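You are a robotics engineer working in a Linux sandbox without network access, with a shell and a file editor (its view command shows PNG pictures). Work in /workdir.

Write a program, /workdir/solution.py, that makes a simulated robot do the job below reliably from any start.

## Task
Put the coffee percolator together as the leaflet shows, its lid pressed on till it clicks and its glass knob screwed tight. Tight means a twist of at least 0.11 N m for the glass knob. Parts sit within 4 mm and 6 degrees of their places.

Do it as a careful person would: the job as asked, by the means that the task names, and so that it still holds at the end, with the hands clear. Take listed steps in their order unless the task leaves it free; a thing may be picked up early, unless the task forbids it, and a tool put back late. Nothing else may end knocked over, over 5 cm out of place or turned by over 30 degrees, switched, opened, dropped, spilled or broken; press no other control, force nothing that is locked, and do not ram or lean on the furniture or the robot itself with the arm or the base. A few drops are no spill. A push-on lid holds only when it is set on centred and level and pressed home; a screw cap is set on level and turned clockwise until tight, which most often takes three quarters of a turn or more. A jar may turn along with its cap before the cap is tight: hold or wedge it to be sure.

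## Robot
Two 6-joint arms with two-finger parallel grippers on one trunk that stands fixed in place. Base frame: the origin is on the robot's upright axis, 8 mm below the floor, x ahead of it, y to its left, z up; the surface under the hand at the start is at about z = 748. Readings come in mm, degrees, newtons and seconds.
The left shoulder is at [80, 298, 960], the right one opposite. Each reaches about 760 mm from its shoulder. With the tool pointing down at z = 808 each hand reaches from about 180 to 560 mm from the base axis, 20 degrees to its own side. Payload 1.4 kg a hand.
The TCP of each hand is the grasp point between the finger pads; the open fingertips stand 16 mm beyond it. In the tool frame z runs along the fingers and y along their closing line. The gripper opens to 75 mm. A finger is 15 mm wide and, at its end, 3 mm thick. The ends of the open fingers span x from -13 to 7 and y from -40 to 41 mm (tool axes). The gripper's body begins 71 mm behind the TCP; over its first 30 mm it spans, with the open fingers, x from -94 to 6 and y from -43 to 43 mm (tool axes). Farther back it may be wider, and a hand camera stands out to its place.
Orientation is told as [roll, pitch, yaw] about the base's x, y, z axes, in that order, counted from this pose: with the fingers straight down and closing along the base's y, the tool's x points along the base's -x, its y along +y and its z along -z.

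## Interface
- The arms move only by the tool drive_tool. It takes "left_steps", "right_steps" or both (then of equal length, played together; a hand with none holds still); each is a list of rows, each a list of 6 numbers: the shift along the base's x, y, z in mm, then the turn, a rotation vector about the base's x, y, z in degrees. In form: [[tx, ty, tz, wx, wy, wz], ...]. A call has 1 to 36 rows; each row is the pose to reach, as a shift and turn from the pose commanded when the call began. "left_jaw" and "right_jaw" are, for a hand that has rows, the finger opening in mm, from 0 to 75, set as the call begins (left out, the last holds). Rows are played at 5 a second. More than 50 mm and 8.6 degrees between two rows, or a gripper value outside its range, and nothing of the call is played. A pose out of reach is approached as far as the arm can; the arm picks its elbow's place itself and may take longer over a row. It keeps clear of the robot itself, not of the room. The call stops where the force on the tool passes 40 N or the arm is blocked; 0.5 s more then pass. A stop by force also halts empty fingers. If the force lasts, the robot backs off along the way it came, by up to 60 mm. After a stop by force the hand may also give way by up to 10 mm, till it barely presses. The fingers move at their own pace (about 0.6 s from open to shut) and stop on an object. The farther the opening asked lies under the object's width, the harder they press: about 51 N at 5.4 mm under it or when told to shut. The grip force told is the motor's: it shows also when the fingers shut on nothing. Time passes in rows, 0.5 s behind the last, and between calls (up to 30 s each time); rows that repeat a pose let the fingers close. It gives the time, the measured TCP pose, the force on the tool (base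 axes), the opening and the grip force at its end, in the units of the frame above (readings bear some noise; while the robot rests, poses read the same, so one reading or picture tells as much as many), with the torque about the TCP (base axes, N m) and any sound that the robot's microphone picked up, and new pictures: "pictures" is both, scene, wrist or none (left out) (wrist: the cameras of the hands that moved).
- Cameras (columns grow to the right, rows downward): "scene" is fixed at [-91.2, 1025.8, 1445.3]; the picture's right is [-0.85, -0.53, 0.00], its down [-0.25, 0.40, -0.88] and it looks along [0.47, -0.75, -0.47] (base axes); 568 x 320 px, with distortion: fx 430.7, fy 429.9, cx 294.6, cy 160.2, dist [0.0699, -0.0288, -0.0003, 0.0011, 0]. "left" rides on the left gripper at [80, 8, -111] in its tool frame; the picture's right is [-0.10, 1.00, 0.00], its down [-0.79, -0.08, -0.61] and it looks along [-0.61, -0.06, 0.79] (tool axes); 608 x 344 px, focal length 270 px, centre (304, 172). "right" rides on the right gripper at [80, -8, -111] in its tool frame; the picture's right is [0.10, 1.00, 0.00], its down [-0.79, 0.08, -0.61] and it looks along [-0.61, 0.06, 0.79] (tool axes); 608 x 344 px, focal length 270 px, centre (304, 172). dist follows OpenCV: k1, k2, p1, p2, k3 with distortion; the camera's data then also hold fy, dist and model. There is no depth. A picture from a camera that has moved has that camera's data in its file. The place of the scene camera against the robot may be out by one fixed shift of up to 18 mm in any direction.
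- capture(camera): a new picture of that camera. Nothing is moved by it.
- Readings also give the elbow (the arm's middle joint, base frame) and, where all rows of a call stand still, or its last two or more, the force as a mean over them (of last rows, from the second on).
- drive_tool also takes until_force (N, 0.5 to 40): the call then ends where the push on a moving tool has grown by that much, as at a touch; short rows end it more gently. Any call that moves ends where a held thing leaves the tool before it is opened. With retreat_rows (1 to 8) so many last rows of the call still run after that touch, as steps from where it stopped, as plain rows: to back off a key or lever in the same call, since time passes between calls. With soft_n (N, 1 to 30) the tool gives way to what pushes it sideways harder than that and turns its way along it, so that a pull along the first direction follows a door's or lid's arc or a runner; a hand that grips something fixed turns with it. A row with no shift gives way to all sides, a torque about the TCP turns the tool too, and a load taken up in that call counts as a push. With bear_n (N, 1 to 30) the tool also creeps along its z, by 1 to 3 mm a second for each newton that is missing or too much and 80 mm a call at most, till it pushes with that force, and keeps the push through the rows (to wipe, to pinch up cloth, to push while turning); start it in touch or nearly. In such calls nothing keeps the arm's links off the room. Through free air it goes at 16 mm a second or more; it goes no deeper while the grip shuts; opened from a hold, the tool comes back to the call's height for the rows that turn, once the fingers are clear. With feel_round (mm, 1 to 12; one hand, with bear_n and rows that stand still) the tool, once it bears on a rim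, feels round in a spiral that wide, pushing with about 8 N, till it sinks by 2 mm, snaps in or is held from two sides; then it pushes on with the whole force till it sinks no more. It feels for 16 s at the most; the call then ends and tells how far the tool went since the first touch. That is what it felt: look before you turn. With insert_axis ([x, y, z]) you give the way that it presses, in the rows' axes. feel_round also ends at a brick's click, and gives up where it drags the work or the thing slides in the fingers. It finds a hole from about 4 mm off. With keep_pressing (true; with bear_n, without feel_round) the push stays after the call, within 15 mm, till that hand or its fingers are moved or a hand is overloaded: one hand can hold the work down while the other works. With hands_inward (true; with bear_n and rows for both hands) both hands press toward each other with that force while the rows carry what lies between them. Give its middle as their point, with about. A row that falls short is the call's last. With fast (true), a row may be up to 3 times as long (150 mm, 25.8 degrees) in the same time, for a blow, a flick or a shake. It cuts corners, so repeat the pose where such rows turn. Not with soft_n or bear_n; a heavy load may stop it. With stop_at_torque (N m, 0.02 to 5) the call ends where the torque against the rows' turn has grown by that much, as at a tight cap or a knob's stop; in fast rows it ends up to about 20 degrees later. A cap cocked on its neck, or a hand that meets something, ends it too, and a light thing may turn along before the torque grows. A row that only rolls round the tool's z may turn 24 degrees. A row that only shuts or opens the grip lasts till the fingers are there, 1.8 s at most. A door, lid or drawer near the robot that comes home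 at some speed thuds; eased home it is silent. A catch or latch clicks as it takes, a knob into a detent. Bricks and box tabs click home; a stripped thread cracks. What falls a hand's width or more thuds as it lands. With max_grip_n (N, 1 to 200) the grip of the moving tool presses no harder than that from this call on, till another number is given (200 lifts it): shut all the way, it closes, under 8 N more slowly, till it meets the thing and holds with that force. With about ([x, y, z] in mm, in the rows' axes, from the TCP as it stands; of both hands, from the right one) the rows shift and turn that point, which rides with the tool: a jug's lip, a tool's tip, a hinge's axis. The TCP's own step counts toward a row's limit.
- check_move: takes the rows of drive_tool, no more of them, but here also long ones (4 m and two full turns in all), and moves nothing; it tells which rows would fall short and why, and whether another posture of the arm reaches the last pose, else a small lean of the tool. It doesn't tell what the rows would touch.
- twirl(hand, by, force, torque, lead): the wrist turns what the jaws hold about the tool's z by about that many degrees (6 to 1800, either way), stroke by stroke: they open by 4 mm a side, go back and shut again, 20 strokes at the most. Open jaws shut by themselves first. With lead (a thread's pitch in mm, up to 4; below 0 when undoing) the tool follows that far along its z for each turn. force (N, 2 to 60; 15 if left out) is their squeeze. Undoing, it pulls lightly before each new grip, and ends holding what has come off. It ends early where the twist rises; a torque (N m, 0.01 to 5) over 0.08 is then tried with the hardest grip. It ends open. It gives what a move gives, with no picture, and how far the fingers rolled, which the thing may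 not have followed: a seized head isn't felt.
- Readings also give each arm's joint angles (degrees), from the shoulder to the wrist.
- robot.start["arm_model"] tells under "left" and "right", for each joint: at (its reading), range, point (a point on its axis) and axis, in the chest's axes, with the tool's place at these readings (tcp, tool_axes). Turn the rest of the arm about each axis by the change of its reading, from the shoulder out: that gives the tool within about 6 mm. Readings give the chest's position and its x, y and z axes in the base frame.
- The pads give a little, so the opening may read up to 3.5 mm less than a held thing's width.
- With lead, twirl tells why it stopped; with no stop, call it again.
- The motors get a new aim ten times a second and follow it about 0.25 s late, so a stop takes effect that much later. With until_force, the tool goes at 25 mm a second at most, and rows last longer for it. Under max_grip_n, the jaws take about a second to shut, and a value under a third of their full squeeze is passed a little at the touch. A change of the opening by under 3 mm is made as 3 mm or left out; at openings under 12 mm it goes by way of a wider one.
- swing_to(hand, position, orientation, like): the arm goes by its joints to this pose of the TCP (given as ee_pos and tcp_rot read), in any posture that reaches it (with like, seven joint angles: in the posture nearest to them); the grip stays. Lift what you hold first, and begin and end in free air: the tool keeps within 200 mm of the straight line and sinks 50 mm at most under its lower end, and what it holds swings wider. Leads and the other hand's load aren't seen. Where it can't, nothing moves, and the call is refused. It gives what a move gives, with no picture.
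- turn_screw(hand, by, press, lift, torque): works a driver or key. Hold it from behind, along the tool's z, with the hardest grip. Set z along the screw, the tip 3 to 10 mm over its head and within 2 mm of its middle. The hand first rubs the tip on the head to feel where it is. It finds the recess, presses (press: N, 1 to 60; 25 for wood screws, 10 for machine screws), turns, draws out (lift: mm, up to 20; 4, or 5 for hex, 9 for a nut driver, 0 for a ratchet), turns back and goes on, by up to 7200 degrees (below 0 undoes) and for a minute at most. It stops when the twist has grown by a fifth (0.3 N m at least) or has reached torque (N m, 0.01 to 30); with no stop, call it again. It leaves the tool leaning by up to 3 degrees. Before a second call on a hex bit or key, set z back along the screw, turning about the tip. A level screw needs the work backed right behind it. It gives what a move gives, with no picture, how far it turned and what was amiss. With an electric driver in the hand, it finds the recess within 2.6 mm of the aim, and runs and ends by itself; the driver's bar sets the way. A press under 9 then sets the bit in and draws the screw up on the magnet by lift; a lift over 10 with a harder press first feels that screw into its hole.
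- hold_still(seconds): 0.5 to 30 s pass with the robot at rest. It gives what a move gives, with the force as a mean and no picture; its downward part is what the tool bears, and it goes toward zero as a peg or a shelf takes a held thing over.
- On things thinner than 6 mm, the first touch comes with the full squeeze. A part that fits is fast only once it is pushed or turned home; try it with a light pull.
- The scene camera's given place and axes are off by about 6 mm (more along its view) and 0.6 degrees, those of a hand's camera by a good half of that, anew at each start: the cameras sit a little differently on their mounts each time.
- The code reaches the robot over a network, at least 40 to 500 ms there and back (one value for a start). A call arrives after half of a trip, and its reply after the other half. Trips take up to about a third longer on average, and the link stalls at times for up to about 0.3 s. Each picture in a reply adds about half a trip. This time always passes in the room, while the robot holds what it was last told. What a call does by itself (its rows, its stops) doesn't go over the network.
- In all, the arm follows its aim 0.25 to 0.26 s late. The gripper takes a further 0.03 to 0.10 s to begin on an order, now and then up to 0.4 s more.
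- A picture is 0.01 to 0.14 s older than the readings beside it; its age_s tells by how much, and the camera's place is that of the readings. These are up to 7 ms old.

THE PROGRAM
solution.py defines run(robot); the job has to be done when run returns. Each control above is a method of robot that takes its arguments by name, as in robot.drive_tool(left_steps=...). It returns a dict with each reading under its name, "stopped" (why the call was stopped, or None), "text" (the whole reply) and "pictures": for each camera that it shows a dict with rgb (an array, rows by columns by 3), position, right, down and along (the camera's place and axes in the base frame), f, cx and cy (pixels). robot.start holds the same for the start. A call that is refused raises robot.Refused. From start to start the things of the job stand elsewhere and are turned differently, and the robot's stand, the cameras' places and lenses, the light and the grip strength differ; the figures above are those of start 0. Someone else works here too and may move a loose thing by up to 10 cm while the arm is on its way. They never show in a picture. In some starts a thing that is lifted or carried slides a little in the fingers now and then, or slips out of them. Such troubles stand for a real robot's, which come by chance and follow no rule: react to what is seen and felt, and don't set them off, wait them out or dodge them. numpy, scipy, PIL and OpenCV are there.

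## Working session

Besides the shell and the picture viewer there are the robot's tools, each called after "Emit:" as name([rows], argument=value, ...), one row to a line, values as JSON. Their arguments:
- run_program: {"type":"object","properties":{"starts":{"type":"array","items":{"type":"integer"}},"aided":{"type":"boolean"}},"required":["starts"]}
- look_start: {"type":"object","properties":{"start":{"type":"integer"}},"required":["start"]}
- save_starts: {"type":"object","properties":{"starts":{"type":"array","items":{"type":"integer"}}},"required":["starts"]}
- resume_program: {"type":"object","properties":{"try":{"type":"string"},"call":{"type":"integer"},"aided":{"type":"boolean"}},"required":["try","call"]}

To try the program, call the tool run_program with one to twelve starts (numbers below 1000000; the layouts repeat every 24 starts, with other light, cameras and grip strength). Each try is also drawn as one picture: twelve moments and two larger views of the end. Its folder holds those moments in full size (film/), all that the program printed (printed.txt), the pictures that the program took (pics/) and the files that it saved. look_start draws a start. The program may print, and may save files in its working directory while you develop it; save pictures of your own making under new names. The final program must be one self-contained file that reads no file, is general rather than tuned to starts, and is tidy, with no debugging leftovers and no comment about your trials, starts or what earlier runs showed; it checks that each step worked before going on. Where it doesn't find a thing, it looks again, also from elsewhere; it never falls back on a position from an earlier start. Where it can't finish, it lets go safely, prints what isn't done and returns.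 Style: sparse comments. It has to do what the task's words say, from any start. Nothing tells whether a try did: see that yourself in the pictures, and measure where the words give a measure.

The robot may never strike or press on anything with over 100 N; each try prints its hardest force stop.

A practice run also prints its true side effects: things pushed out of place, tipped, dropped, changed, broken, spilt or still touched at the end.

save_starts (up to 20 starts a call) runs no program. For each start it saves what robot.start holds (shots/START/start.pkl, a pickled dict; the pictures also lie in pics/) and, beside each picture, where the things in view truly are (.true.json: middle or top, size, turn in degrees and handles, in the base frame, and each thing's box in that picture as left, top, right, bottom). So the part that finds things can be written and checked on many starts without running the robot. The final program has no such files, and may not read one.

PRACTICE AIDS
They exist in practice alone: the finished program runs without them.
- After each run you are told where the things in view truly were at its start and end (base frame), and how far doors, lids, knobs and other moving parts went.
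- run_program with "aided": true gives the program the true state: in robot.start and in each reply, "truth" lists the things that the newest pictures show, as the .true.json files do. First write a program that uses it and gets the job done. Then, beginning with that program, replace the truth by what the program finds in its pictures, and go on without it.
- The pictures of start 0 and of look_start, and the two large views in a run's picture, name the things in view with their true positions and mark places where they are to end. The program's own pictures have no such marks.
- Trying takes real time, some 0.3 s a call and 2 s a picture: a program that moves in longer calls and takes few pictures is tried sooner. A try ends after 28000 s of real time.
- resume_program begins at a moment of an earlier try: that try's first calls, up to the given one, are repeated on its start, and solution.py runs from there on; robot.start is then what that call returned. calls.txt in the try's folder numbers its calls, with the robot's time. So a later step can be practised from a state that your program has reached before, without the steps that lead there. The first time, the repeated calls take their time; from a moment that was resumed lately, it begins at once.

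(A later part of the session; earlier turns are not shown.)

```bash
cd /workdir; cat mod/30_see.py mod/40_scene.py
```

```text
# ---------------------------------------------------------------- seeing

def ramp(x, low, high):
    return np.clip((x - low) / (high - low), 0, 1)


@dataclass(eq=False)
class Station:
    """Where a picture was taken from: joint readings, a correction of the tool's pose, and how large that may be."""
    arm: Limb
    q: np.ndarray
    fix: np.ndarray = field(default_factory=lambda: np.zeros(6))
    slack: tuple = (0.5, 0.5, 0.5, 0.1, 0.1, 0.1)

    def frames(self):
        return chain(self.arm.side, self.q, self.arm.errors)

    def camera(self):
        return self.frames()[6] @ motion(self.fix) @ self.arm.mount


class View:
    """A hand camera's picture."""

    def __init__(self, reply, arm, other):
        picture = reply["pictures"][arm.name]
        self.rgb, self.f = picture["rgb"], picture["f"]
        self.centre = np.array([picture["cx"], picture["cy"]]) - 0.5
        self.arm, self.opening = arm, reply[arm.name + "_opening"]
        self.station = Station(arm, solve_joints(arm.side, camera_pose(picture) @ inv(arm.told_mount))[0])
        self.other = Station(other, other.read_joints(reply))
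        self.other_opening = reply[other.name + "_opening"]
        rgb = self.rgb.astype("f4")
        grey = rgb.mean(2, keepdims=True)
        self.image = cv2.GaussianBlur(2 * rgb - grey, (0, 0), 0.5)
        self.light = cv2.GaussianBlur(grey, (0, 0), 3) + 20
        self.update()

    def update(self):
        self.X = self.station.camera()
        beside = inv(self.X) @ self.other.frames()[6]
        self.clear = self.uncovered([apply(inv(self.arm.mount), piece) for piece in hand_pieces(self.opening)[:-1]], 3)
        self.clear &= self.uncovered([apply(beside, piece) for piece in hand_pieces(self.other_opening) + list(CAMERA_PIECES)], 1)
        self.clear = np.pad(self.clear[4:-4, 4:-4], 4)

    def uncovered(self, pieces, margin):
        covered = np.zeros(self.rgb.shape[:2], "u1")
        for piece in pieces:
            if piece[:, 2].min() > 5:
                cv2.fillConvexPoly(covered, cv2.convexHull(self.project(piece).round().astype("i4")), 1)
        return cv2.dilate(covered, np.ones((2 * margin + 1,) * 2, "u1")) == 0

    @property
    def tool(self):
        return self.X @ inv(self.arm.mount)

    def shift(self, by):
        """Takes the picture to have been made that far from where the readings say, and only roughly there."""
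        self.station.fix[:3] += by @ self.tool[:3, :3]
        self.station.slack = (5, 5, 5, 0.3, 0.3, 0.3)
        self.update()

    def project(self, points):
        return self.centre + self.f * points[..., :2] / np.maximum(points[..., 2:], 1)

    def pixels(self, points):
        return self.project(apply(inv(self.X), points))

    def index(self, uv):
        rows, columns = self.clear.shape
        return np.clip(uv[..., 1] + 0.5, 0, rows - 1).astype(int), np.clip(uv[..., 0] + 0.5, 0, columns - 1).astype(int)

    def without(self, things):
        """The clear pixels that none of these things covers."""
        hulls = [apply(inv(self.X) @ thing.X, thing.shape.hull).reshape(-1, 18, 3) for thing in things]
        return self.clear & self.uncovered([pair for rings in hulls for pair in np.hstack([rings[:-1], rings[1:]])], 2)

    def tint(self):
        """Warmth, greenness and brightness."""
        r, g, b = np.log(cv2.GaussianBlur(self.rgb.astype("f4"), (0, 0), 0.9) + 6).transpose(2, 0, 1)
        return np.dstack([r - b, g - (r + b) / 2, (r + g + b) / 3])

    @cached_property
    def layers(self):
        """Edge strength in eight directions, then how well each of the parts' colours fits."""
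        smooth = cv2.GaussianBlur(self.image, (0, 0), 0.6)
        gx, gy = (cv2.Sobel(smooth, -1, *order, scale=1 / 8) / self.light[..., None] for order in ((1, 0), (0, 1)))
        xx, yy, xy = (cv2.GaussianBlur(p.mean(2), (0, 0), 0.7) for p in (gx * gx, gy * gy, gx * gy))
        total = xx + yy + 0.014 ** 2
        edges = [np.maximum(((xx - yy) * np.cos(a) + 2 * xy * np.sin(a)) / total, 0) ** 2 for a in np.arange(8) * np.pi / 4]
        edges = [e - cv2.blur(e, (21, 21)) for e in edges]
        return (np.array(edges + self.colours()) * 127).astype("i1")

    def colours(self):
        warm, green, bright = cv2.split(self.tint() - self.arm.table_tint)
        rough = np.sqrt(cv2.GaussianBlur((bright - cv2.GaussianBlur(bright, (0, 0), 3)) ** 2, (0, 0), 1.5))
        blue = ramp(-warm, 0.2, 0.4) * ramp(-green, 0.03, 0.06)
        gold = ramp(warm, 0.15, 0.3) * ramp(green, 0.01, 0.05)
        red = ramp(warm, 0.1, 0.3) * ramp(-green, 0.06, 0.14)
        grey = ramp(-warm, 0.03, 0.08) * ramp(warm, -0.32, -0.24) * ramp(bright, -1.3, -0.9)
        wire = ramp(-abs(warm + 0.05), -0.2, -0.12) * ramp(rough, 0.02, 0.06) * ramp(bright, -1.1, -0.7)
        table = ramp(-abs(warm - 0.01), -0.075, -0.045) * ramp(-abs(green), -0.03, -0.018) * ramp(bright, -0.7, -0.5)
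        return [blue, gold, red, grey, wire, table * ramp(-rough, -0.08, -0.04)]

    def on_plane(self, height):
        """Where each pixel's ray meets a level plane."""
        rows, columns = self.clear.shape
        uv = grid(np.arange(rows), np.arange(columns))[:, ::-1]
        rays = np.c_[(uv - self.centre) / self.f, np.ones(len(uv))] @ self.X[:3, :3].T
        reach = (height - self.X[2, 3]) / np.minimum(rays[:, 2:], -1e-3)
        return (self.X[:3, 3] + rays * reach).reshape(rows, columns, 3)

    def match(self, Z, points, tangents, sigma, contrast=0.04):
        """Ties model edges, placed by Z in the camera's frame, to the nearest edges of the picture."""
        x = apply(Z, points)
        uv = self.project(x)
        along = unit(self.project(apply(Z, points + 0.1 * tangents)) - uv)
        normal = along[:, ::-1] * (1, -1)
        offsets = span(round(12 * sigma) / 4 + 0.75, 0.25)
        lines = uv[:, None] + normal[:, None] * offsets[:, None]
        values = sum(cv2.remap(self.image, (lines + along[:, None] * k).astype("f4"), None, cv2.INTER_LINEAR,
                               borderMode=cv2.BORDER_REPLICATE) for k in (-1.5, -0.5, 0.5, 1.5)) / 4
        slope = norm(values[:, 4:] - values[:, :-4], axis=2) / 3 ** 0.5 / self.light[self.index(uv)][:, None]
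        before, middle, after, offsets = slope[:, :-2], slope[:, 1:-1], slope[:, 2:], offsets[3:-3]
        merit = (middle > before) * (middle >= after) * middle ** 2 / (middle ** 2 + contrast ** 2)
        merit *= np.exp(-0.5 * (offsets / sigma) ** 2)
        best = np.arange(len(uv)), merit.argmax(1)
        bend = np.minimum(before[best] - 2 * middle[best] + after[best], -1e-6)
        gap = offsets[best[1]] + np.clip(0.125 * (before[best] - after[best]) / bend, -0.2, 0.2)
        pull = np.c_[normal, -(normal * x[:, :2]).sum(1) / x[:, 2]] * (self.f / x[:, 2:]) @ Z[:3, :3]
        J = np.c_[pull, np.cross(points, pull) * RAD]
        weight = merit[best] / (1 + merit[best].sum() / 30) / max(sigma, 0.8) ** 2
        return Sighting(self.station, Z, J.T @ (J * weight[:, None]), J.T @ (weight * gap), merit[best].mean(), len(uv))

    def shows(self, thing, points, others):
        Z = inv(self.X) @ thing.X
        x = apply(Z, points)
        seen = self.clear[self.index(self.project(x))] & (x[:, 2] > 20)
        for other in others:
            if other is not thing and seen.any():
                seen[seen] = ~other.shape.hides(apply(inv(other.X) @ thing.X, points[seen]), (inv(other.X) @ self.X)[:3, 3])
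        return seen

    def outline(self, thing, others):
        eye = (inv(thing.X) @ self.X)[:3, 3]
        points, tangents = thing.shape.edges(eye, 2.5 * norm(eye - thing.shape.height * UP) / self.f)
        seen = self.shows(thing, points, others)
        return points[seen], tangents[seen], seen.mean()

    def sight(self, thing, sigma, others=()):
        points, tangents, share = self.outline(thing, others)
        if len(points) < 8:
            return None
        sighting = self.match(inv(self.X) @ thing.X, points, tangents, min(sigma, 1) if thing.shape is SPRING else sigma)
        sighting.thing, sighting.share = thing, share
        ray = points.mean(0) - inv(sighting.Z)[:3, 3]
        sighting.loosen(np.r_[ray, 0, 0, 0] * thing.shape.rough / norm(points.std(0)))
        return sighting

    def rater(self, thing, others):
        """A function that rates changes of the thing's pose by the edges and colour in the picture."""
        Z = inv(self.X) @ thing.X
        points, tangents, _ = self.outline(thing, others)
        points, tangents = (a[::1 + len(points) // 160] for a in (points, tangents))
        slant = bearing(self.project(apply(Z, points + 0.1 * tangents)) - self.project(apply(Z, points)))
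        skin = thing.shape.skin
        skin = skin[self.shows(thing, skin, others) & ~thing.shape.hides(skin, inv(Z)[:3, 3])]
        layer = np.r_[np.round(slant / 22.5 + 4).astype(int) % 8, np.full(len(skin), thing.shape.colour)]
        weights = np.r_[np.full(len(points), 1 / (len(points) + 20)), np.full(len(skin), 0.15 / (len(skin) + 5))]
        coils = [self.coil_rater(Z)] if thing.shape is SPRING and norm(Z[:3, 3]) < 220 else []

        def rate(changes):
            rows, columns = self.landing(np.vstack([points, skin]), Z @ changes)
            score = (self.layers[layer, rows, columns] * self.clear[rows, columns]) @ weights / 127
            return np.mean([score, *(1.5 * coil(changes) for coil in coils)], 0)
        return rate

    def coil_rater(self, Z):
        """Any coil could pass for the spring's end, so this rates how well stripes fill its length and no more."""
        middle = SPRING.height / 2 * UP
        u, v = unit(self.project(apply(Z, middle)) - self.project(Z[:3, 3]))
        grey = cv2.GaussianBlur(np.log(self.rgb.mean(2) + 15), (0, 0), 0.8)
        bend = sum(w * cv2.Sobel(grey, -1, 2 - k, k, scale=1 / 4) for k, w in enumerate((u * u, 2 * u * v, v * v)))
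        stripes = 0.6 - 1 / (1 + (cv2.GaussianBlur(abs(bend), (0, 0), 1) / 0.03) ** 2)
        ray = unit(middle - inv(Z)[:3, 3])
        across = unit(np.cross(ray, UP))
        half = 9.5 * norm(ray[:2]) + 6.3 * abs(ray[2])
        spots = grid(span(4.5, 1.5), span(half + 4, 1))
        weights = np.where(abs(spots[:, 1]) < half + 0.5, 1, -0.5) / (14 * half)
        return lambda changes: stripes[self.landing(middle + spots @ [across, np.cross(across, ray)], Z @ changes)] @ weights

    def landing(self, points, poses):
        """The pixels of the points, for each of many poses in the camera's frame."""
        points = np.c_[points, np.ones(len(points))].astype("f4")
        return self.index(self.project(points @ poses[:, :3].transpose(0, 2, 1).astype("f4")))

    def votes(self, shape, places, clear):
        """For an upright shape at each place: sums and counts of its edges, its colour and table around it."""
        sums = np.zeros((2, 3, len(places)))
        into = inv(self.X).astype("f4")
        middle = apply(into, places + shape.height / 2 * UP)
        margin = self.f * shape.radius / np.maximum(middle[:, 2:], 1)
        in_picture = (abs(self.project(middle) - self.centre) < self.centre + margin).all(1)
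        near = in_picture & (middle[:, 2] > 50) & (norm(middle, axis=1) < 620)
        eye = self.X[:3, 3] - places
        bins = (norm(eye[:, :2], axis=1) // 30) * 100 + np.clip(eye[:, 2] // 30, 0, 99)
        for key in np.unique(bins[near]):
            chosen = np.flatnonzero(near & (bins == key))
            points, tangents, skin, around = shape.pattern(key // 100 * 30 + 15, key % 100 * 30 + 15)
            facing = bearing(eye[chosen])
            axes = np.stack([direction(facing), direction(facing + 90), np.tile(UP, (len(chosen), 1))], 1) @ into[:3, :3].T
            origin = apply(into, places[chosen])[:, None]
            uv = self.project(origin + points @ axes)
            slant = bearing(self.project(origin + (points + 0.1 * tangents) @ axes) - uv)
            groups = ((uv, np.round(slant / 22.5 + 4).astype(int) % 8), (self.project(origin + skin @ axes), shape.colour),
                      (self.project(origin + around @ axes), TABLE))
            for k, (spots, layer) in enumerate(groups):
                rows, columns = self.index(spots)
                seen = clear[rows, columns] / max(rows.shape[1], 1)
                sums[:, k, chosen] = (self.layers[layer, rows, columns] * seen).sum(1) / 127, seen.sum(1)
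        return sums * np.minimum(330 / norm(middle, axis=1), 1) ** 2


@dataclass(eq=False)
class Sighting:
    """The normal equations of a thing's pose in one picture, about the pose Z."""
    station: Station
    Z: np.ndarray
    H: np.ndarray
    b: np.ndarray
    quality: float
    count: int
    thing: Thing = None
    share: float = 1.0
    misfit: float = 0.0

    def loosen(self, error):
        """Allows for an error of the pose of about this size and direction."""
        pull = self.H @ error
        self.H, self.b = self.H - np.outer(pull, pull) / (1 + pull @ error), self.b - pull * (self.b @ error) / (1 + pull @ error)


def adjust(sightings, table, arms=(), slack=1.0, doubt=np.inf):
    """One least-squares step for the things, the stations and the given arms. Returns the table's height."""
    things, stations = (list(dict.fromkeys(getattr(s, key) for s in sightings)) for key in ("thing", "station"))
    slots, size = {}, 1
    for block in things + stations + list(arms):
        width = 42 if block in arms else 6
        slots[block], size = np.arange(size, size + width), size + width
    H, b = np.zeros((size, size)), np.zeros(size)

    def add(where, J, weight, pull):
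        H[np.ix_(where, where)] += J.T @ weight @ J
        b[where] += J.T @ pull

    H[0, 0] = 1e-3 if arms else 1e9
    for thing in things:
        if thing.on_table:
            thing.expected[2, 3] = table
        weight = inv(thing.spread @ thing.spread.T)
        J = np.c_[np.eye(6), [0, 0, -thing.on_table, 0, 0, 0]]
        add(np.r_[slots[thing], 0], J, weight, weight @ twist(inv(thing.X) @ thing.expected))
    for station in stations:
        weight = np.diag((np.array(station.slack) * slack) ** -2)
        add(slots[station], np.eye(6), weight, -weight @ station.fix)
    for arm in arms:
        add(slots[arm], np.eye(42), LINK_ERROR_WEIGHTS, -LINK_ERROR_WEIGHTS @ arm.errors)
    frames = {station: station.frames() for station in stations}
    for s in sightings:
        station, links = s.station, frames[s.station]
        error = twist(inv(links[6] @ motion(station.fix) @ station.arm.mount @ s.Z) @ s.thing.X)
        pull = s.b - s.H @ error
        s.misfit = pull @ np.linalg.solve(s.H + 1e-3 * np.eye(6), pull) + norm(station.fix / station.slack / slack) ** 2
        where, J = [slots[s.thing], slots[station]], [np.eye(6), -carry(links[6], s.thing.X)]
        if station.arm in arms:
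            where.append(slots[station.arm])
            J += [-carry(link, s.thing.X) for link in links]
        trust = 1 / (1 + s.misfit / doubt)
        add(np.concatenate(where), np.hstack(J), s.H * trust, pull * trust)
    step = np.linalg.solve(H, b)
    for thing in things:
        thing.X = thing.X @ motion(step[slots[thing]])
    for station in stations:
        station.fix = station.fix + step[slots[station]]
    for arm in arms:
        arm.errors = arm.errors + step[slots[arm]]
    return table + step[0]


def fit(views, things, table, others=(), sigmas=(2, 1.5, 1, 0.8, 0.8), slack=1.0):
    """Draws the things onto their edges in the views."""
    sightings = []
    for sigma in sigmas:
        sightings = [s for view in views for thing in things if (s := view.sight(thing, sigma, [*things, *others]))]
        adjust(sightings, table, slack=slack)
        for view in views:
            view.X = view.station.camera()
    return sightings


def seek(views, thing, others=()):
    """Moves the thing to its best pose within its slack, by sampling ever closer round the best ones."""
    raters = [view.rater(thing, others) for view in views]
    random = np.random.default_rng(0)
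    steps = random.normal(size=(3000, 6)) * random.uniform(0.2, 1.4, (3000, 1))
    for spread in (0.3, 0.15, 0.08, 0):
        steps[:, 5] = 0
        moves = steps * thing.slack
        changes = np.tile(np.eye(4), (len(steps), 1, 1))
        changes[:, :3, :3] = Rotation.from_rotvec(moves[:, 3:], degrees=True).as_matrix()
        changes[:, :3, 3] = moves[:, :3] + thing.pivot * (UP - changes[:, :3, 2])
        scores = np.mean([rate(changes) for rate in raters], 0) - 0.008 * (steps ** 2).sum(1)
        best = steps[np.argsort(-scores)[:50]]
        steps = np.vstack([best, np.repeat(best, 24, 0) + spread * random.normal(size=(1200, 6)) * random.random((1200, 6))])
    thing.X = thing.X @ changes[scores.argmax()]
    return scores.max()


def quality(sightings, thing):
    own = [s for s in sightings if s.thing is thing]
    return sum(s.quality * s.count for s in own) / (sum(s.count for s in own) + 3)


def fit_mount(views):
    """Finds where a camera truly sits on its hand, from the outline of the fingers."""
    arm = views[0].arm
    given = inv(arm.mount)
    Z = given
    ends = list(zip(FINGER_EDGE[:-1], FINGER_EDGE[1:], (10, 8, 8, 6, 8, 1, 3, 8, 10, 14, 14)))
    points = np.vstack([a + (np.arange(n)[:, None] + 0.5) / n * (b - a) for a, b, n in ends])
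    tangents = np.vstack([np.tile(unit(b - a), (n, 1)) for a, b, n in ends])
    J = carry(np.eye(4), arm.mount)
    weight = J.T @ np.diag(np.array([3, 3, 3, 0.3, 0.3, 0.3]) ** -2.0) @ J
    for sigma in (10, 8, 6, 4, 3, 2, 2, 1.5, 1, 1, 0.8):
        found = [view.match(Z, (points + (0, view.opening / 2, 0)) * flip, tangents * flip, sigma, 0.2)
                 for view in views for flip in ((1, 1, 1), (1, -1, 1))]
        pull = sum(s.b for s in found) + weight @ twist(inv(Z) @ given)
        Z = Z @ motion(np.linalg.solve(sum(s.H for s in found) + weight, pull))
    arm.mount = inv(Z)


def fit_table_tint(views, table):
    """The commonest warm tint in the middle of the work area is the table's."""
    samples = []
    for view in views:
        inside = (abs(view.on_plane(table)[..., :2] - (480, 20)) < (190, 240)).all(2)
        samples.append(view.tint()[inside & view.clear])
    samples = np.vstack(samples)
    samples = samples[(samples[:, 0] > -0.05) & (samples[:, 2] > np.percentile(samples[:, 2], 90) - 0.5)]
    tint = np.median(samples, 0)
    for width in (0.1, 0.05, 0.03):
        tint = np.median(samples[abs(samples[:, 0] - tint[0]) < width], 0)
    views[0].arm.table_tint = tint


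def likeness(views, shape, places, others=()):
    """How well an upright shape at each of the places fits the views, from 0 to about 1."""
    sums, counts = sum(view.votes(shape, places, view.without(others)) for view in views)
    edges, colour, around = np.maximum(sums, 0) / (counts + 0.15)
    return 2 * edges * (0.05 + 0.95 * colour) * (0.3 + 0.7 * around)


def likely_places(views, shape, places):
    """Those places at which at least one view, and a fair share of all, shows the shape's colour."""
    hits, seen = np.zeros((2, len(places)))
    for view in views:
        at = view.index(view.pixels(places + shape.skin.mean(0)))
        size = int(shape.radius * 1.3) | 1
        hits += view.clear[at] & (cv2.blur(view.layers[shape.colour].astype("u1"), (size, size))[at] > 15)
        seen += view.clear[at]
    return places[hits > 0.3 * seen]


def peaks(places, scores, count, apart):
    found = []
    scores = scores.copy()
    while len(found) < count and len(scores) and scores.max() > 0:
        found.append(places[scores.argmax()])
        scores[norm(places - found[-1], axis=1) < apart] = 0
    return found


# ---------------------------------------------------------------- the table and what is on it

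AREA_LOW, AREA_HIGH = np.array([140, -620]), np.array([940, 620])
CELL = 5
HANDLE = np.array([(70, 0, 119), (85, 0, 119), (100, 0, 105), (100, 0, 90), (100, 0, 75), (100, 0, 60), (85, 0, 42), (70, 0, 42)])
SPOUT = np.array([(-62, 0, 130), (-68, 0, 136), (-60, 5, 136), (-60, -5, 136)])
POSTS = {POT: [(0, 60, 152), (75, 13, 128), (97, 13, 128), (-66, 17, 143)], STEM: [(0, 34, 10), (0, 12, 160)],
         LID: [(0, 57, 15), (0, 35, 22), (0, 13, 39)], PLATE: [(0, 46, 3), (0, 11, 15)]}
IMPOSSIBLE = 1000


class Scene:
    def __init__(self, arms):
        self.arms = arms
        self.table = 742.0
        self.things = {}
        self.sightings = []
        self.handle = 0.0
        self.crown_top = POT_HEIGHT
        self.bare = np.zeros((AREA_HIGH - AREA_LOW) // CELL, bool)
        self.room = np.zeros(self.bare.shape)

    def others(self, shape):
        return [thing for thing in self.things.values() if thing.shape is not shape]

    def places(self, step):
        return grid(*(np.arange(low, high, step) for low, high in zip(AREA_LOW, AREA_HIGH)), [self.table])

    def refine(self, doubts=(20, 20)):
        for doubt in doubts:
            self.table = adjust(self.sightings, self.table, self.arms, doubt=doubt)

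    def spot_alone(self, view, shape):
        """Finds a coloured part in a single view whose place is only roughly known."""
        places = likely_places([view], shape, self.places(5))
        for place in peaks(places, likeness([view], shape, places), 1, 0):
            ray = place + shape.height / 2 * UP - view.X[:3, 3]
            places = place + grid(span(12, 2), span(12, 2), span(0.12, 0.03)) @ np.array([(1, 0, 0), (0, 1, 0), ray])
            scores = likeness([view], shape, places)
            thing = Thing(shape, pose(places[scores.argmax()]), (30, 30, 20, 3, 3, 1), False)
            found = fit([view], [thing], self.table, sigmas=(4, 3, 2, 2, 1.5, 1, 0.8), slack=0.01)
            if scores.max() > 0.2 and quality(found, thing) > 0.5 and found[0].share > 0.6:
                return found
        return []

    def calibrate(self, views):
        """Finds the arms' errors from the coloured parts, seen from several places."""
        self.sightings = []
        for shape in (POT, LID, FILTER, RING):
            found = [s for view in views for s in self.spot_alone(view, shape)]
            groups = [[s for s in found if norm(s.thing.foot - lead.thing.foot) < 50] for lead in found]
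            group = max(groups, key=len, default=[])
            if len(group) > 1:
                thing = Thing(shape, pose(np.mean([s.thing.foot for s in group], 0)))
                for s in group:
                    s.thing = thing
                self.sightings += group
        self.refine((1e5, 1e3, 100, 20, 20))
        for view in views:
            view.update()

    def search(self, views, shape, places):
        """The best match of a shape standing at one of the places: its score, the thing and its sightings."""
        others = self.others(shape)
        for other in others:
            if other.on_table:
                places = places[norm((places - other.foot)[:, :2], axis=1) > shape.radius + other.shape.radius - 8]
        places = likely_places(views, shape, places)
        best = (0, None)
        for place in peaks(places, likeness(views, shape, places, others), 3, 15):
            close = place + grid(span(3, 1), span(3, 1), [0])
            scores = likeness(views, shape, close, others)
            if scores.max() > best[0]:
                best = scores.max(), close[scores.argmax()]
        if best[1] is None:
            return 0, None, []
        thing = Thing(shape, pose(best[1]))
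        return best[0], thing, fit(views, [thing], self.table, others, (2, 1.5, 1, 0.8), slack=1.0)

    def find(self, views, shape):
        """Looks for a part all over the table, and notes where it is."""
        score, thing, found = self.search(views, shape, self.places(3))
        say('  find', shape.name, score, thing and thing.foot, thing and quality(found, thing))  # DEV
        if score <= 0.22:
            return None
        self.things[shape] = thing
        return found

    def learn(self, sightings, views):
        self.sightings += [s for s in sightings if s.quality > 0.5 and s.thing.shape not in (SPRING, KNOB)]
        self.refine()
        for view in views:
            view.update()

    def find_handle(self, views):
        angles = np.arange(0, 360, 3)
        pot = self.things[POT]
        spots = np.array([apply(pose(pot.foot, (0, 0, angle)), np.vstack([HANDLE, SPOUT])) for angle in angles])
        scores = np.zeros(len(angles))
        for view in views:
            at = view.index(view.pixels(spots))
            blue = view.layers[BLUE][at] / 127 - view.layers[TABLE][at] / 127 - 0.3
            scores += (blue * view.without(self.things.values())[at]).sum(1)
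        self.handle = angles[scores.argmax()]

    def map_table(self, views):
        """Notes where bare table was seen or a part stands, and how far each place is from anything else."""
        places = self.places(CELL)
        bare = self.bare.ravel()
        for view in views:
            at = view.index(view.pixels(places))
            steep = unit(view.X[:3, 3] - places)[:, 2] > 0.5
            bare |= view.clear[at] & steep & (view.layers[TABLE][at] > 80)
        for thing in self.things.values():
            bare |= norm((places - thing.foot)[:, :2], axis=1) < thing.shape.radius + 9
        closed = cv2.morphologyEx(self.bare.astype("u1"), cv2.MORPH_CLOSE, np.ones((3, 3), "u1"))
        self.room = cv2.distanceTransform(np.pad(closed, 1), cv2.DIST_L2, 5)[1:-1, 1:-1] * CELL

    def room_at(self, points):
        cells = np.clip(np.round((points[..., :2] - AREA_LOW) / CELL).astype(int), 0, np.array(self.room.shape) - 1)
        return self.room[cells[..., 0], cells[..., 1]]

    def posts_of(self, shape, foot, turn=0):
        """A part as upright cylinders: x, y, radius and top."""
        own = POSTS.get(shape, [(0, shape.radius, shape.height + 2)]) + [(0, 25, self.crown_top)] * (shape is POT)
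        return np.array([(*(foot + away * direction(self.handle + turn))[:2], r, self.table + z) for away, r, z in own])

    def posts(self, but=()):
        posts = [self.posts_of(shape, thing.foot) for shape, thing in self.things.items() if shape not in but]
        return np.vstack([(0, 0, 90, 1500), *posts])

    def strangeness(self, points):
        """A cost for points that are low over places which are not bare."""
        return 4 * np.sqrt(((points[:, 2] < self.table + 55) & (self.room_at(points) == 0)).sum())


def gap_to(points, posts):
    aside = np.hypot(points[:, :1] - posts[:, 0], points[:, 1:2] - posts[:, 1]) - posts[:, 2]
    return np.maximum(aside, points[:, 2:] - posts[:, 3]).min()


def nearness(gap):
    return max(14 - gap, 0) ** 2 / 2 + IMPOSSIBLE * (gap < 3)
```

```bash
cd /workdir; cat mod/50_plan.py
```

```text
# ---------------------------------------------------------------- planning

FINGERTIP = np.array([6.8, 0, 15.5])
BACK = pose((0, 0, -55))
PITCHES = np.r_[15:45:3, 45:54:1.5, 54:60:0.75, 60:80:3]
STEM_TIP, TUBE_TOP, NECK_TOP = 161.0, 129.0, 180.0
RELAY_COST = 45
ARMS_APART = 55


@dataclass
class Handling:
    """How a part is gripped: across its middle, or by a wall at some radius.

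    Meets, let_go and sits are heights of its foot above the pot's.
    """
    grips: tuple
    width: float
    force: float
    steepest: float
    meets: float
    let_go: float
    sits: float
    wall: float = 0


HANDLING = {
    POT: Handling((128, 133, 138), 16, 200, 0, 0, 0, 0, wall=54),
    STEM: Handling((128,), 12, 40, 54, 150, 4, 4),
    SPRING: Handling((9, 12), 15, 15, 50, STEM_TIP, 122, 70),
    BASKET: Handling((18, 26), 15, 40, 50, STEM_TIP, 118, 90),
    FILTER: Handling((13, 22), 22, 30, 45, STEM_TIP, 108, 93),
    PLATE: Handling((5, 7), 22, 40, 50, STEM_TIP, 137, 130),
    LID: Handling((22, 27), 26, 40, 36, 150, 142, 142),
    RING: Handling((4,), 6, 15, 36, NECK_TOP, 176, 162, wall=17.2),
    KNOB: Handling((3.5, 8), 41, 25, 36, NECK_TOP, 178, 170.1),
}


def filled(pieces):
    points = np.vstack([(piece[:, None] * s + piece * (1 - s)).reshape(-1, 3) for piece in pieces for s in (0.17, 0.33, 0.5)])
    return thinned(np.vstack([*pieces, points]))


def thinned(points):
    return points[np.unique(np.round(points / 14), axis=0, return_index=True)[1]]


@lru_cache
def hand_points(opening):
    return filled([*hand_pieces(opening), *CAMERA_PIECES, grid((-80, -8), (-36, 36), (-275, -200))])


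def forearm_points(arm, X):
    elbow, wrist = (frame[:3, 3] for frame in chain(arm.side, solve_joints(arm.side, X)[0])[2:4])
    aside = 30 * direction(bearing(wrist - elbow) + 90)
    return np.vstack([np.linspace(elbow, wrist, 10) - 35 * UP + side * aside for side in (-1, 0, 1)])


def strain(arm, X):
    """A cost for poses near or past the arm's limits."""
    errors = arm.errors.reshape(7, 6)
    q = solve_joints(arm.side, shifted(X, -errors[0, :3]))[0] - (errors[:6, 3:] * JOINT_AXES).sum(1)
    stretch = solve_joints(arm.side, X)[1] - np.clip(direction(q[..., 0]) @ errors[0, :3], -8, 3)
    camera = (X @ arm.mount)[..., :3, 3] - errors[0, :3]
    past = np.max([np.maximum(JOINT_LOW - q, q - JOINT_HIGH).max(-1) * 4, stretch - FULL_STRETCH, 200 - stretch,
                   np.minimum(TRUNK_FRONT - camera[..., 0], TRUNK_TOP - camera[..., 2])], 0)
    return np.maximum(past + 24, 0) ** 2 / 40 + IMPOSSIBLE * (past > 0)


def grasp_pose(place, heading, pitch):
    X = tool_pose((0, 0, 0), heading, pitch)
    return shifted(X, place - apply(X, FINGERTIP) - 1.5 * ramp(pitch, 50, 27) * direction(heading))


def within_reach(arm, X):
    """Leans the tool a little about its fingertips if the arm is too short for the pose."""
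    leaning = (X @ pose(FINGERTIP, (0, -lean, 0)) @ pose(-FINGERTIP) for lean in np.arange(0, 3.1, 0.5))
    return next((Y for Y in leaning if (q := arm.joints_for(Y)) is not None and q[2] > JOINT_LOW[2]), X)


def stages(poses):
    return [between(A, B, s) for A, B in zip(poses, poses[1:]) for s in np.linspace(0, 1, 2 + int(distance(A, B) / 25))[1:]]


def sweep(points, *poses):
    return np.vstack([apply(X, points) for X in stages(poses)])


def space_taken(arm, points, *poses):
    return thinned(np.vstack([part for X in (poses[0], *stages(poses)) for part in (apply(X, points), forearm_points(arm, X))]))


def way_up(arm, X, points, posts, level):
    """The cost and end of the best straight way from X to where the hand and its load are above this level."""
    rise = level - apply(X, points)[:, 2].min()
    if rise <= 0:
        return 0, X
    inward = bearing(arm.root - X[:3, 3])
    options = []
    for back, aside in [(0, 0), *product((25, 60, 100, 160), (0, -50, 50))]:
        end = shifted(X, rise * UP + back * direction(inward + aside))
        cost = 3 * strain(arm, end) + back / 50
        if cost < IMPOSSIBLE:
            cost += nearness(gap_to(sweep(points, X, end), posts))
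        options.append((cost, end))
        if cost < 4:
            break
    return min(options, key=first)


def route(scene, arm, start, goal, points, heights=(), but=()):
    """The cost and poses of a way that leads over everything, or at one of the given heights if that is clear."""
    posts = scene.posts(but)
    options = []
    for level in (*np.add(scene.table, heights), max(posts[1:, 3].max(initial=0), scene.table + 160) + 30):
        (up, A), (down, B) = (way_up(arm, X, points, posts, level) for X in (start, goal))
        across = sweep(points, A, B)
        cost = up + down + nearness(gap_to(across, posts) - 4) + scene.strangeness(across) + (level - scene.table) / 30
        options.append((cost, [X for X in (A, B) if X is not start and X is not goal] + [goal]))
    return min(options, key=first)


def work_costs(arm, shape, pot_foot):
    """For each pitch, the cost of putting the part into a pot that stands there."""
    handling = HANDLING[shape]
    X = pose(pot_foot + handling.grips[0] * UP, (0, 0, bearing(pot_foot - arm.root))) @ UPRIGHT_GRASPS
    costs = sum(strain(arm, shifted(X, height * UP)) for height in (handling.let_go, max(handling.meets, STEM_TIP) + 32))
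    return costs + IMPOSSIBLE * (PITCHES > handling.steepest)


UPRIGHT_GRASPS = np.array([grasp_pose(np.zeros(3), 0, pitch) for pitch in PITCHES])


@dataclass(eq=False)
class Grasp:
    arm: Arm
    X: np.ndarray
    pitch: int
    height: float
    cost: float
    points: np.ndarray
    pull: np.ndarray = None
    upright: np.ndarray = None


@lru_cache
def approach_points(shape):
    return thinned(np.vstack([hand_points(HANDLING[shape].width + 22) - (0, 0, back) for back in (0, 22, 44, 66)]))


def grasp_at(scene, shape, arm, X, pitch, height, cost):
    points = np.vstack([apply(X, approach_points(shape)), forearm_points(arm, X)])
    ground = apply(X, np.vstack([CAMERA_PIECES[0], HAND_PIECES[0]]))[:, 2].min() - scene.table
    cost += max(10 - ground, 0) ** 2 / 4 + IMPOSSIBLE * (ground < 1) + scene.strangeness(points)
    return Grasp(arm, X, pitch, height, cost, points[points[:, 2] < max(scene.table + 230, X[2, 3])])


def fallen_grasps(scene, spring):
    """A hand that leans back can stand the spring up by leaning forward. Any other only brings it nearer."""
    options = []
    for arm, end, aside, pitch in product(scene.arms, (0, 180), (0, -25, 25), (-26, -20, -14, 25, 38, 48)):
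        height = 2 + max(-pitch, 0) / 6
        X = grasp_pose(np.r_[spring.middle[:2], scene.table + height], bearing(spring.X[:3, 2]) + end + aside, pitch)
        cost = 2 * max(strain(arm, X), strain(arm, X @ BACK)) + abs(aside) / 3 + (pitch + 26 if pitch < 0 else 3 * RELAY_COST)
        options.append(grasp_at(scene, SPRING, arm, X, 0, height, cost))
        options[-1].upright = inv(grasp_pose(10 * UP, 0, 52) if pitch < 0 else grasp_pose(height * UP, 0, pitch))
    return sorted(options, key=lambda grasp: grasp.cost)


def hooks(scene, foot):
    """Rolled on its side the hand reaches farther, and a corner of the shut fingers can pull the plate by its hole."""
    options = []
    for arm, aside, roll, pitch in product(scene.arms, span(24, 12), (-80, -60, 60, 80), range(44, 72, 2)):
        heading = bearing(foot - arm.root)
        X = tool_pose((0, 0, 0), heading + aside, pitch) @ pose(turn=roll * UP)
        X = shifted(X, foot + (PLATE.height + 2) * UP + 3 * direction(heading) - apply(X, FINGERTIP))
        options.append(grasp_at(scene, PLATE, arm, X, -1, 0, 2 * strain(arm, X) + 2 * pitch + abs(aside) / 3))
        options[-1].pull = -55 * direction(heading)
        options[-1].points = np.vstack([options[-1].points, options[-1].points + options[-1].pull])
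    return options


def grasps(scene, shape, foot):
    """All ways to get at a part that stands there, cheapest first."""
    handling = HANDLING[shape]
    options = []
    for arm, aside, height, side in product(scene.arms, span(60, 12), handling.grips, {-handling.wall, handling.wall}):
        heading = bearing(foot - arm.root) + aside
        poses = pose(foot + height * UP + side * direction(heading + 90), (0, 0, heading)) @ UPRIGHT_GRASPS
        costs = (abs(PITCHES - (40 if shape in (POT, STEM) else 24)) / 6) ** 1.5 + (aside / 25) ** 2
        costs += 2 * np.maximum(strain(arm, poses), strain(arm, poses @ BACK))
        costs += 3 * (height - handling.grips[0]) + max(-arm.side * foot[1], 0) / 30
        if shape is POT:
            wall_spanned = (POT_HEIGHT - height) * np.tan(PITCHES * RAD)
            costs += IMPOSSIBLE * ((wall_spanned > 33) | (abs(np.cos((heading - scene.handle) * RAD)) < 0.55))
        options += [grasp_at(scene, shape, arm, poses[k], k, height, costs[k]) for k in np.flatnonzero(costs < IMPOSSIBLE)]
    if shape is PLATE and all(grasp.cost > 2 * RELAY_COST for grasp in options):
        options = hooks(scene, foot)
    return sorted((grasp for grasp in options if grasp.cost < IMPOSSIBLE), key=lambda grasp: grasp.cost)


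def best_grasp(options, shape, posts, pot_foot=None):
    """The cheapest grasp among the posts, and its cost. Given the pot's place, it must also serve to put the part in."""
    best, work = (IMPOSSIBLE, None), {}
    for grasp in options:
        cost = grasp.cost
        if cost >= best[0]:
            break
        if pot_foot is not None:
            if grasp.arm not in work:
                work[grasp.arm] = work_costs(grasp.arm, shape, pot_foot)
            cost += work[grasp.arm][grasp.pitch]
        if cost < best[0]:
            best = min(best, (cost + nearness(gap_to(grasp.points, posts)), grasp), key=first)
    return best


class Outlook:
    """Rates how hard the rest of the job would be with one thing standing elsewhere."""

    def __init__(self, scene, moved):
        self.scene, self.moved = scene, moved
        self.parts = [shape for shape in PARTS if shape in scene.things or shape is moved]
        self.options, self.posts = {}, {}
        for i, shape in enumerate(self.parts):
            self.posts[shape] = scene.posts([moved, *self.parts[:i + 1]])
            if shape is not moved:
                options = grasps(scene, shape, scene.things[shape].foot)
                for grasp in options:
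                    grasp.cost += min(nearness(gap_to(grasp.points, self.posts[shape])), 2 * RELAY_COST)
                self.options[shape] = sorted(options, key=lambda grasp: grasp.cost)

    def reach_cost(self, places):
        near, far = np.sort([norm((places - arm.root)[..., :2], axis=-1) for arm in self.scene.arms], 0)
        cost = np.maximum(abs(near - 420) - 50, 0) ** 2 / 300
        return cost + np.maximum(far - 540, 0) ** 2 / (600 if self.moved is POT else 6000)

    def cost(self, foot, turn=0):
        own = self.scene.posts_of(self.moved, foot, turn)
        pot_foot = foot if self.moved is POT else self.scene.things[POT].foot
        total = self.reach_cost(foot)
        for shape in self.parts:
            if shape is self.moved:
                return total + best_grasp(grasps(self.scene, shape, foot), shape, self.posts[shape], pot_foot)[0]
            effort = best_grasp(self.options[shape], shape, own, pot_foot)[0]
            if effort > RELAY_COST:
                effort = min(effort, RELAY_COST + best_grasp(self.options[shape], shape, own)[0], 300)
            total += effort
        return total

    def free_places(self, count):
        places, posts = self.scene.places(10), self.scene.posts([self.moved])
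        gap = (norm(places[:, None, :2] - posts[:, :2], axis=2) - posts[:, 2]).min(1) - self.moved.radius
        room = self.scene.room_at(places) - self.moved.radius
        costs = self.reach_cost(places) + np.maximum(70 - gap, 0) ** 2 / 100 + np.maximum(45 - room, 0) ** 2 / 60
        return peaks(places, (gap > 14) * (room > 8) / (1 + costs), count, 25 if self.moved is POT else 50)


def stand_for(outlook, start, hold):
    """The best place to set down a held thing: its cost, the poses that lead to just above it, and the turn."""
    scene, shape, arm, Z = outlook.scene, hold.shape, hold.arm, hold.Z
    held = start @ Z
    body = np.vstack([shape.hull, apply(pose(turn=(0, 0, scene.handle - bearing(held[:3, 0]))), np.vstack([HANDLE, SPOUT]))])
    points = np.vstack([hand_points(HANDLING[shape].width + 22), apply(Z, body if shape is POT else shape.hull)])
    posts, options = scene.posts([shape]), []
    for foot in outlook.free_places(40 if shape is POT else 12):
        later = None
        for aside in (0, -20, 20, -40, 40):
            heading = bearing(foot - arm.root) + aside
            X, turn = pose(foot + 14 * UP, (0, 0, heading)) @ inv(Z), heading - bearing(held[:3, 0])
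            near = np.vstack([apply(shifted(X, -14 * UP), points), apply(X @ BACK, hand_points(50))])
            cost = strain(arm, X) + nearness(gap_to(near, posts)) + scene.strangeness(near) + abs(aside) / 20
            if cost < IMPOSSIBLE:
                later = outlook.cost(foot, turn) if later is None or shape is POT else later
                options.append((cost + later + norm(foot - held[:3, 3]) / 60, X, turn))
    best = (3 * IMPOSSIBLE, None, 0)
    for cost, X, turn in sorted(options, key=first)[:40]:
        if cost < best[0]:
            way, poses = route(scene, arm, start, X, points, (14, 60), [shape])
            best = min(best, (cost + way, poses, turn), key=first)
    return best


def looking_at(arm, target, heading, pitch, away):
    X = tool_pose((0, 0, 0), heading, pitch)
    return shifted(X, target - apply(X @ arm.mount, away * unit(np.array([0, -0.12, 1]))))


def hands_gap(points, others):
    return cKDTree(others).query(points, distance_upper_bound=200)[0].min()


def lookout(scene, arm, target, busy, heading_of_other, best_pitch):
    """A pose from which this arm sees the target well and from the side, clear of the other arm's points."""
    points, posts = hand_points(75), scene.posts()
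    options = []
    for aside, pitch, away in product(span(45, 15), (20, 30, 40), (250, 280, 320, 370, 430)):
        heading = bearing(target - arm.root) + aside
        X = looking_at(arm, target, heading, pitch, away)
        cost = strain(arm, X) + away / 20 + abs(pitch - best_pitch) / 3 + abs(aside) / 20
        cost += 20 * np.cos((heading - heading_of_other) * RAD) ** 2
        if cost < min(options, key=first, default=[IMPOSSIBLE])[0]:
            cost += nearness(gap_to(apply(X, points), posts) - 12)
            cost += nearness(hands_gap(space_taken(arm, points, X), busy) - ARMS_APART + 10)
        options.append((cost, X))
    return min(options, key=first)[1]
```

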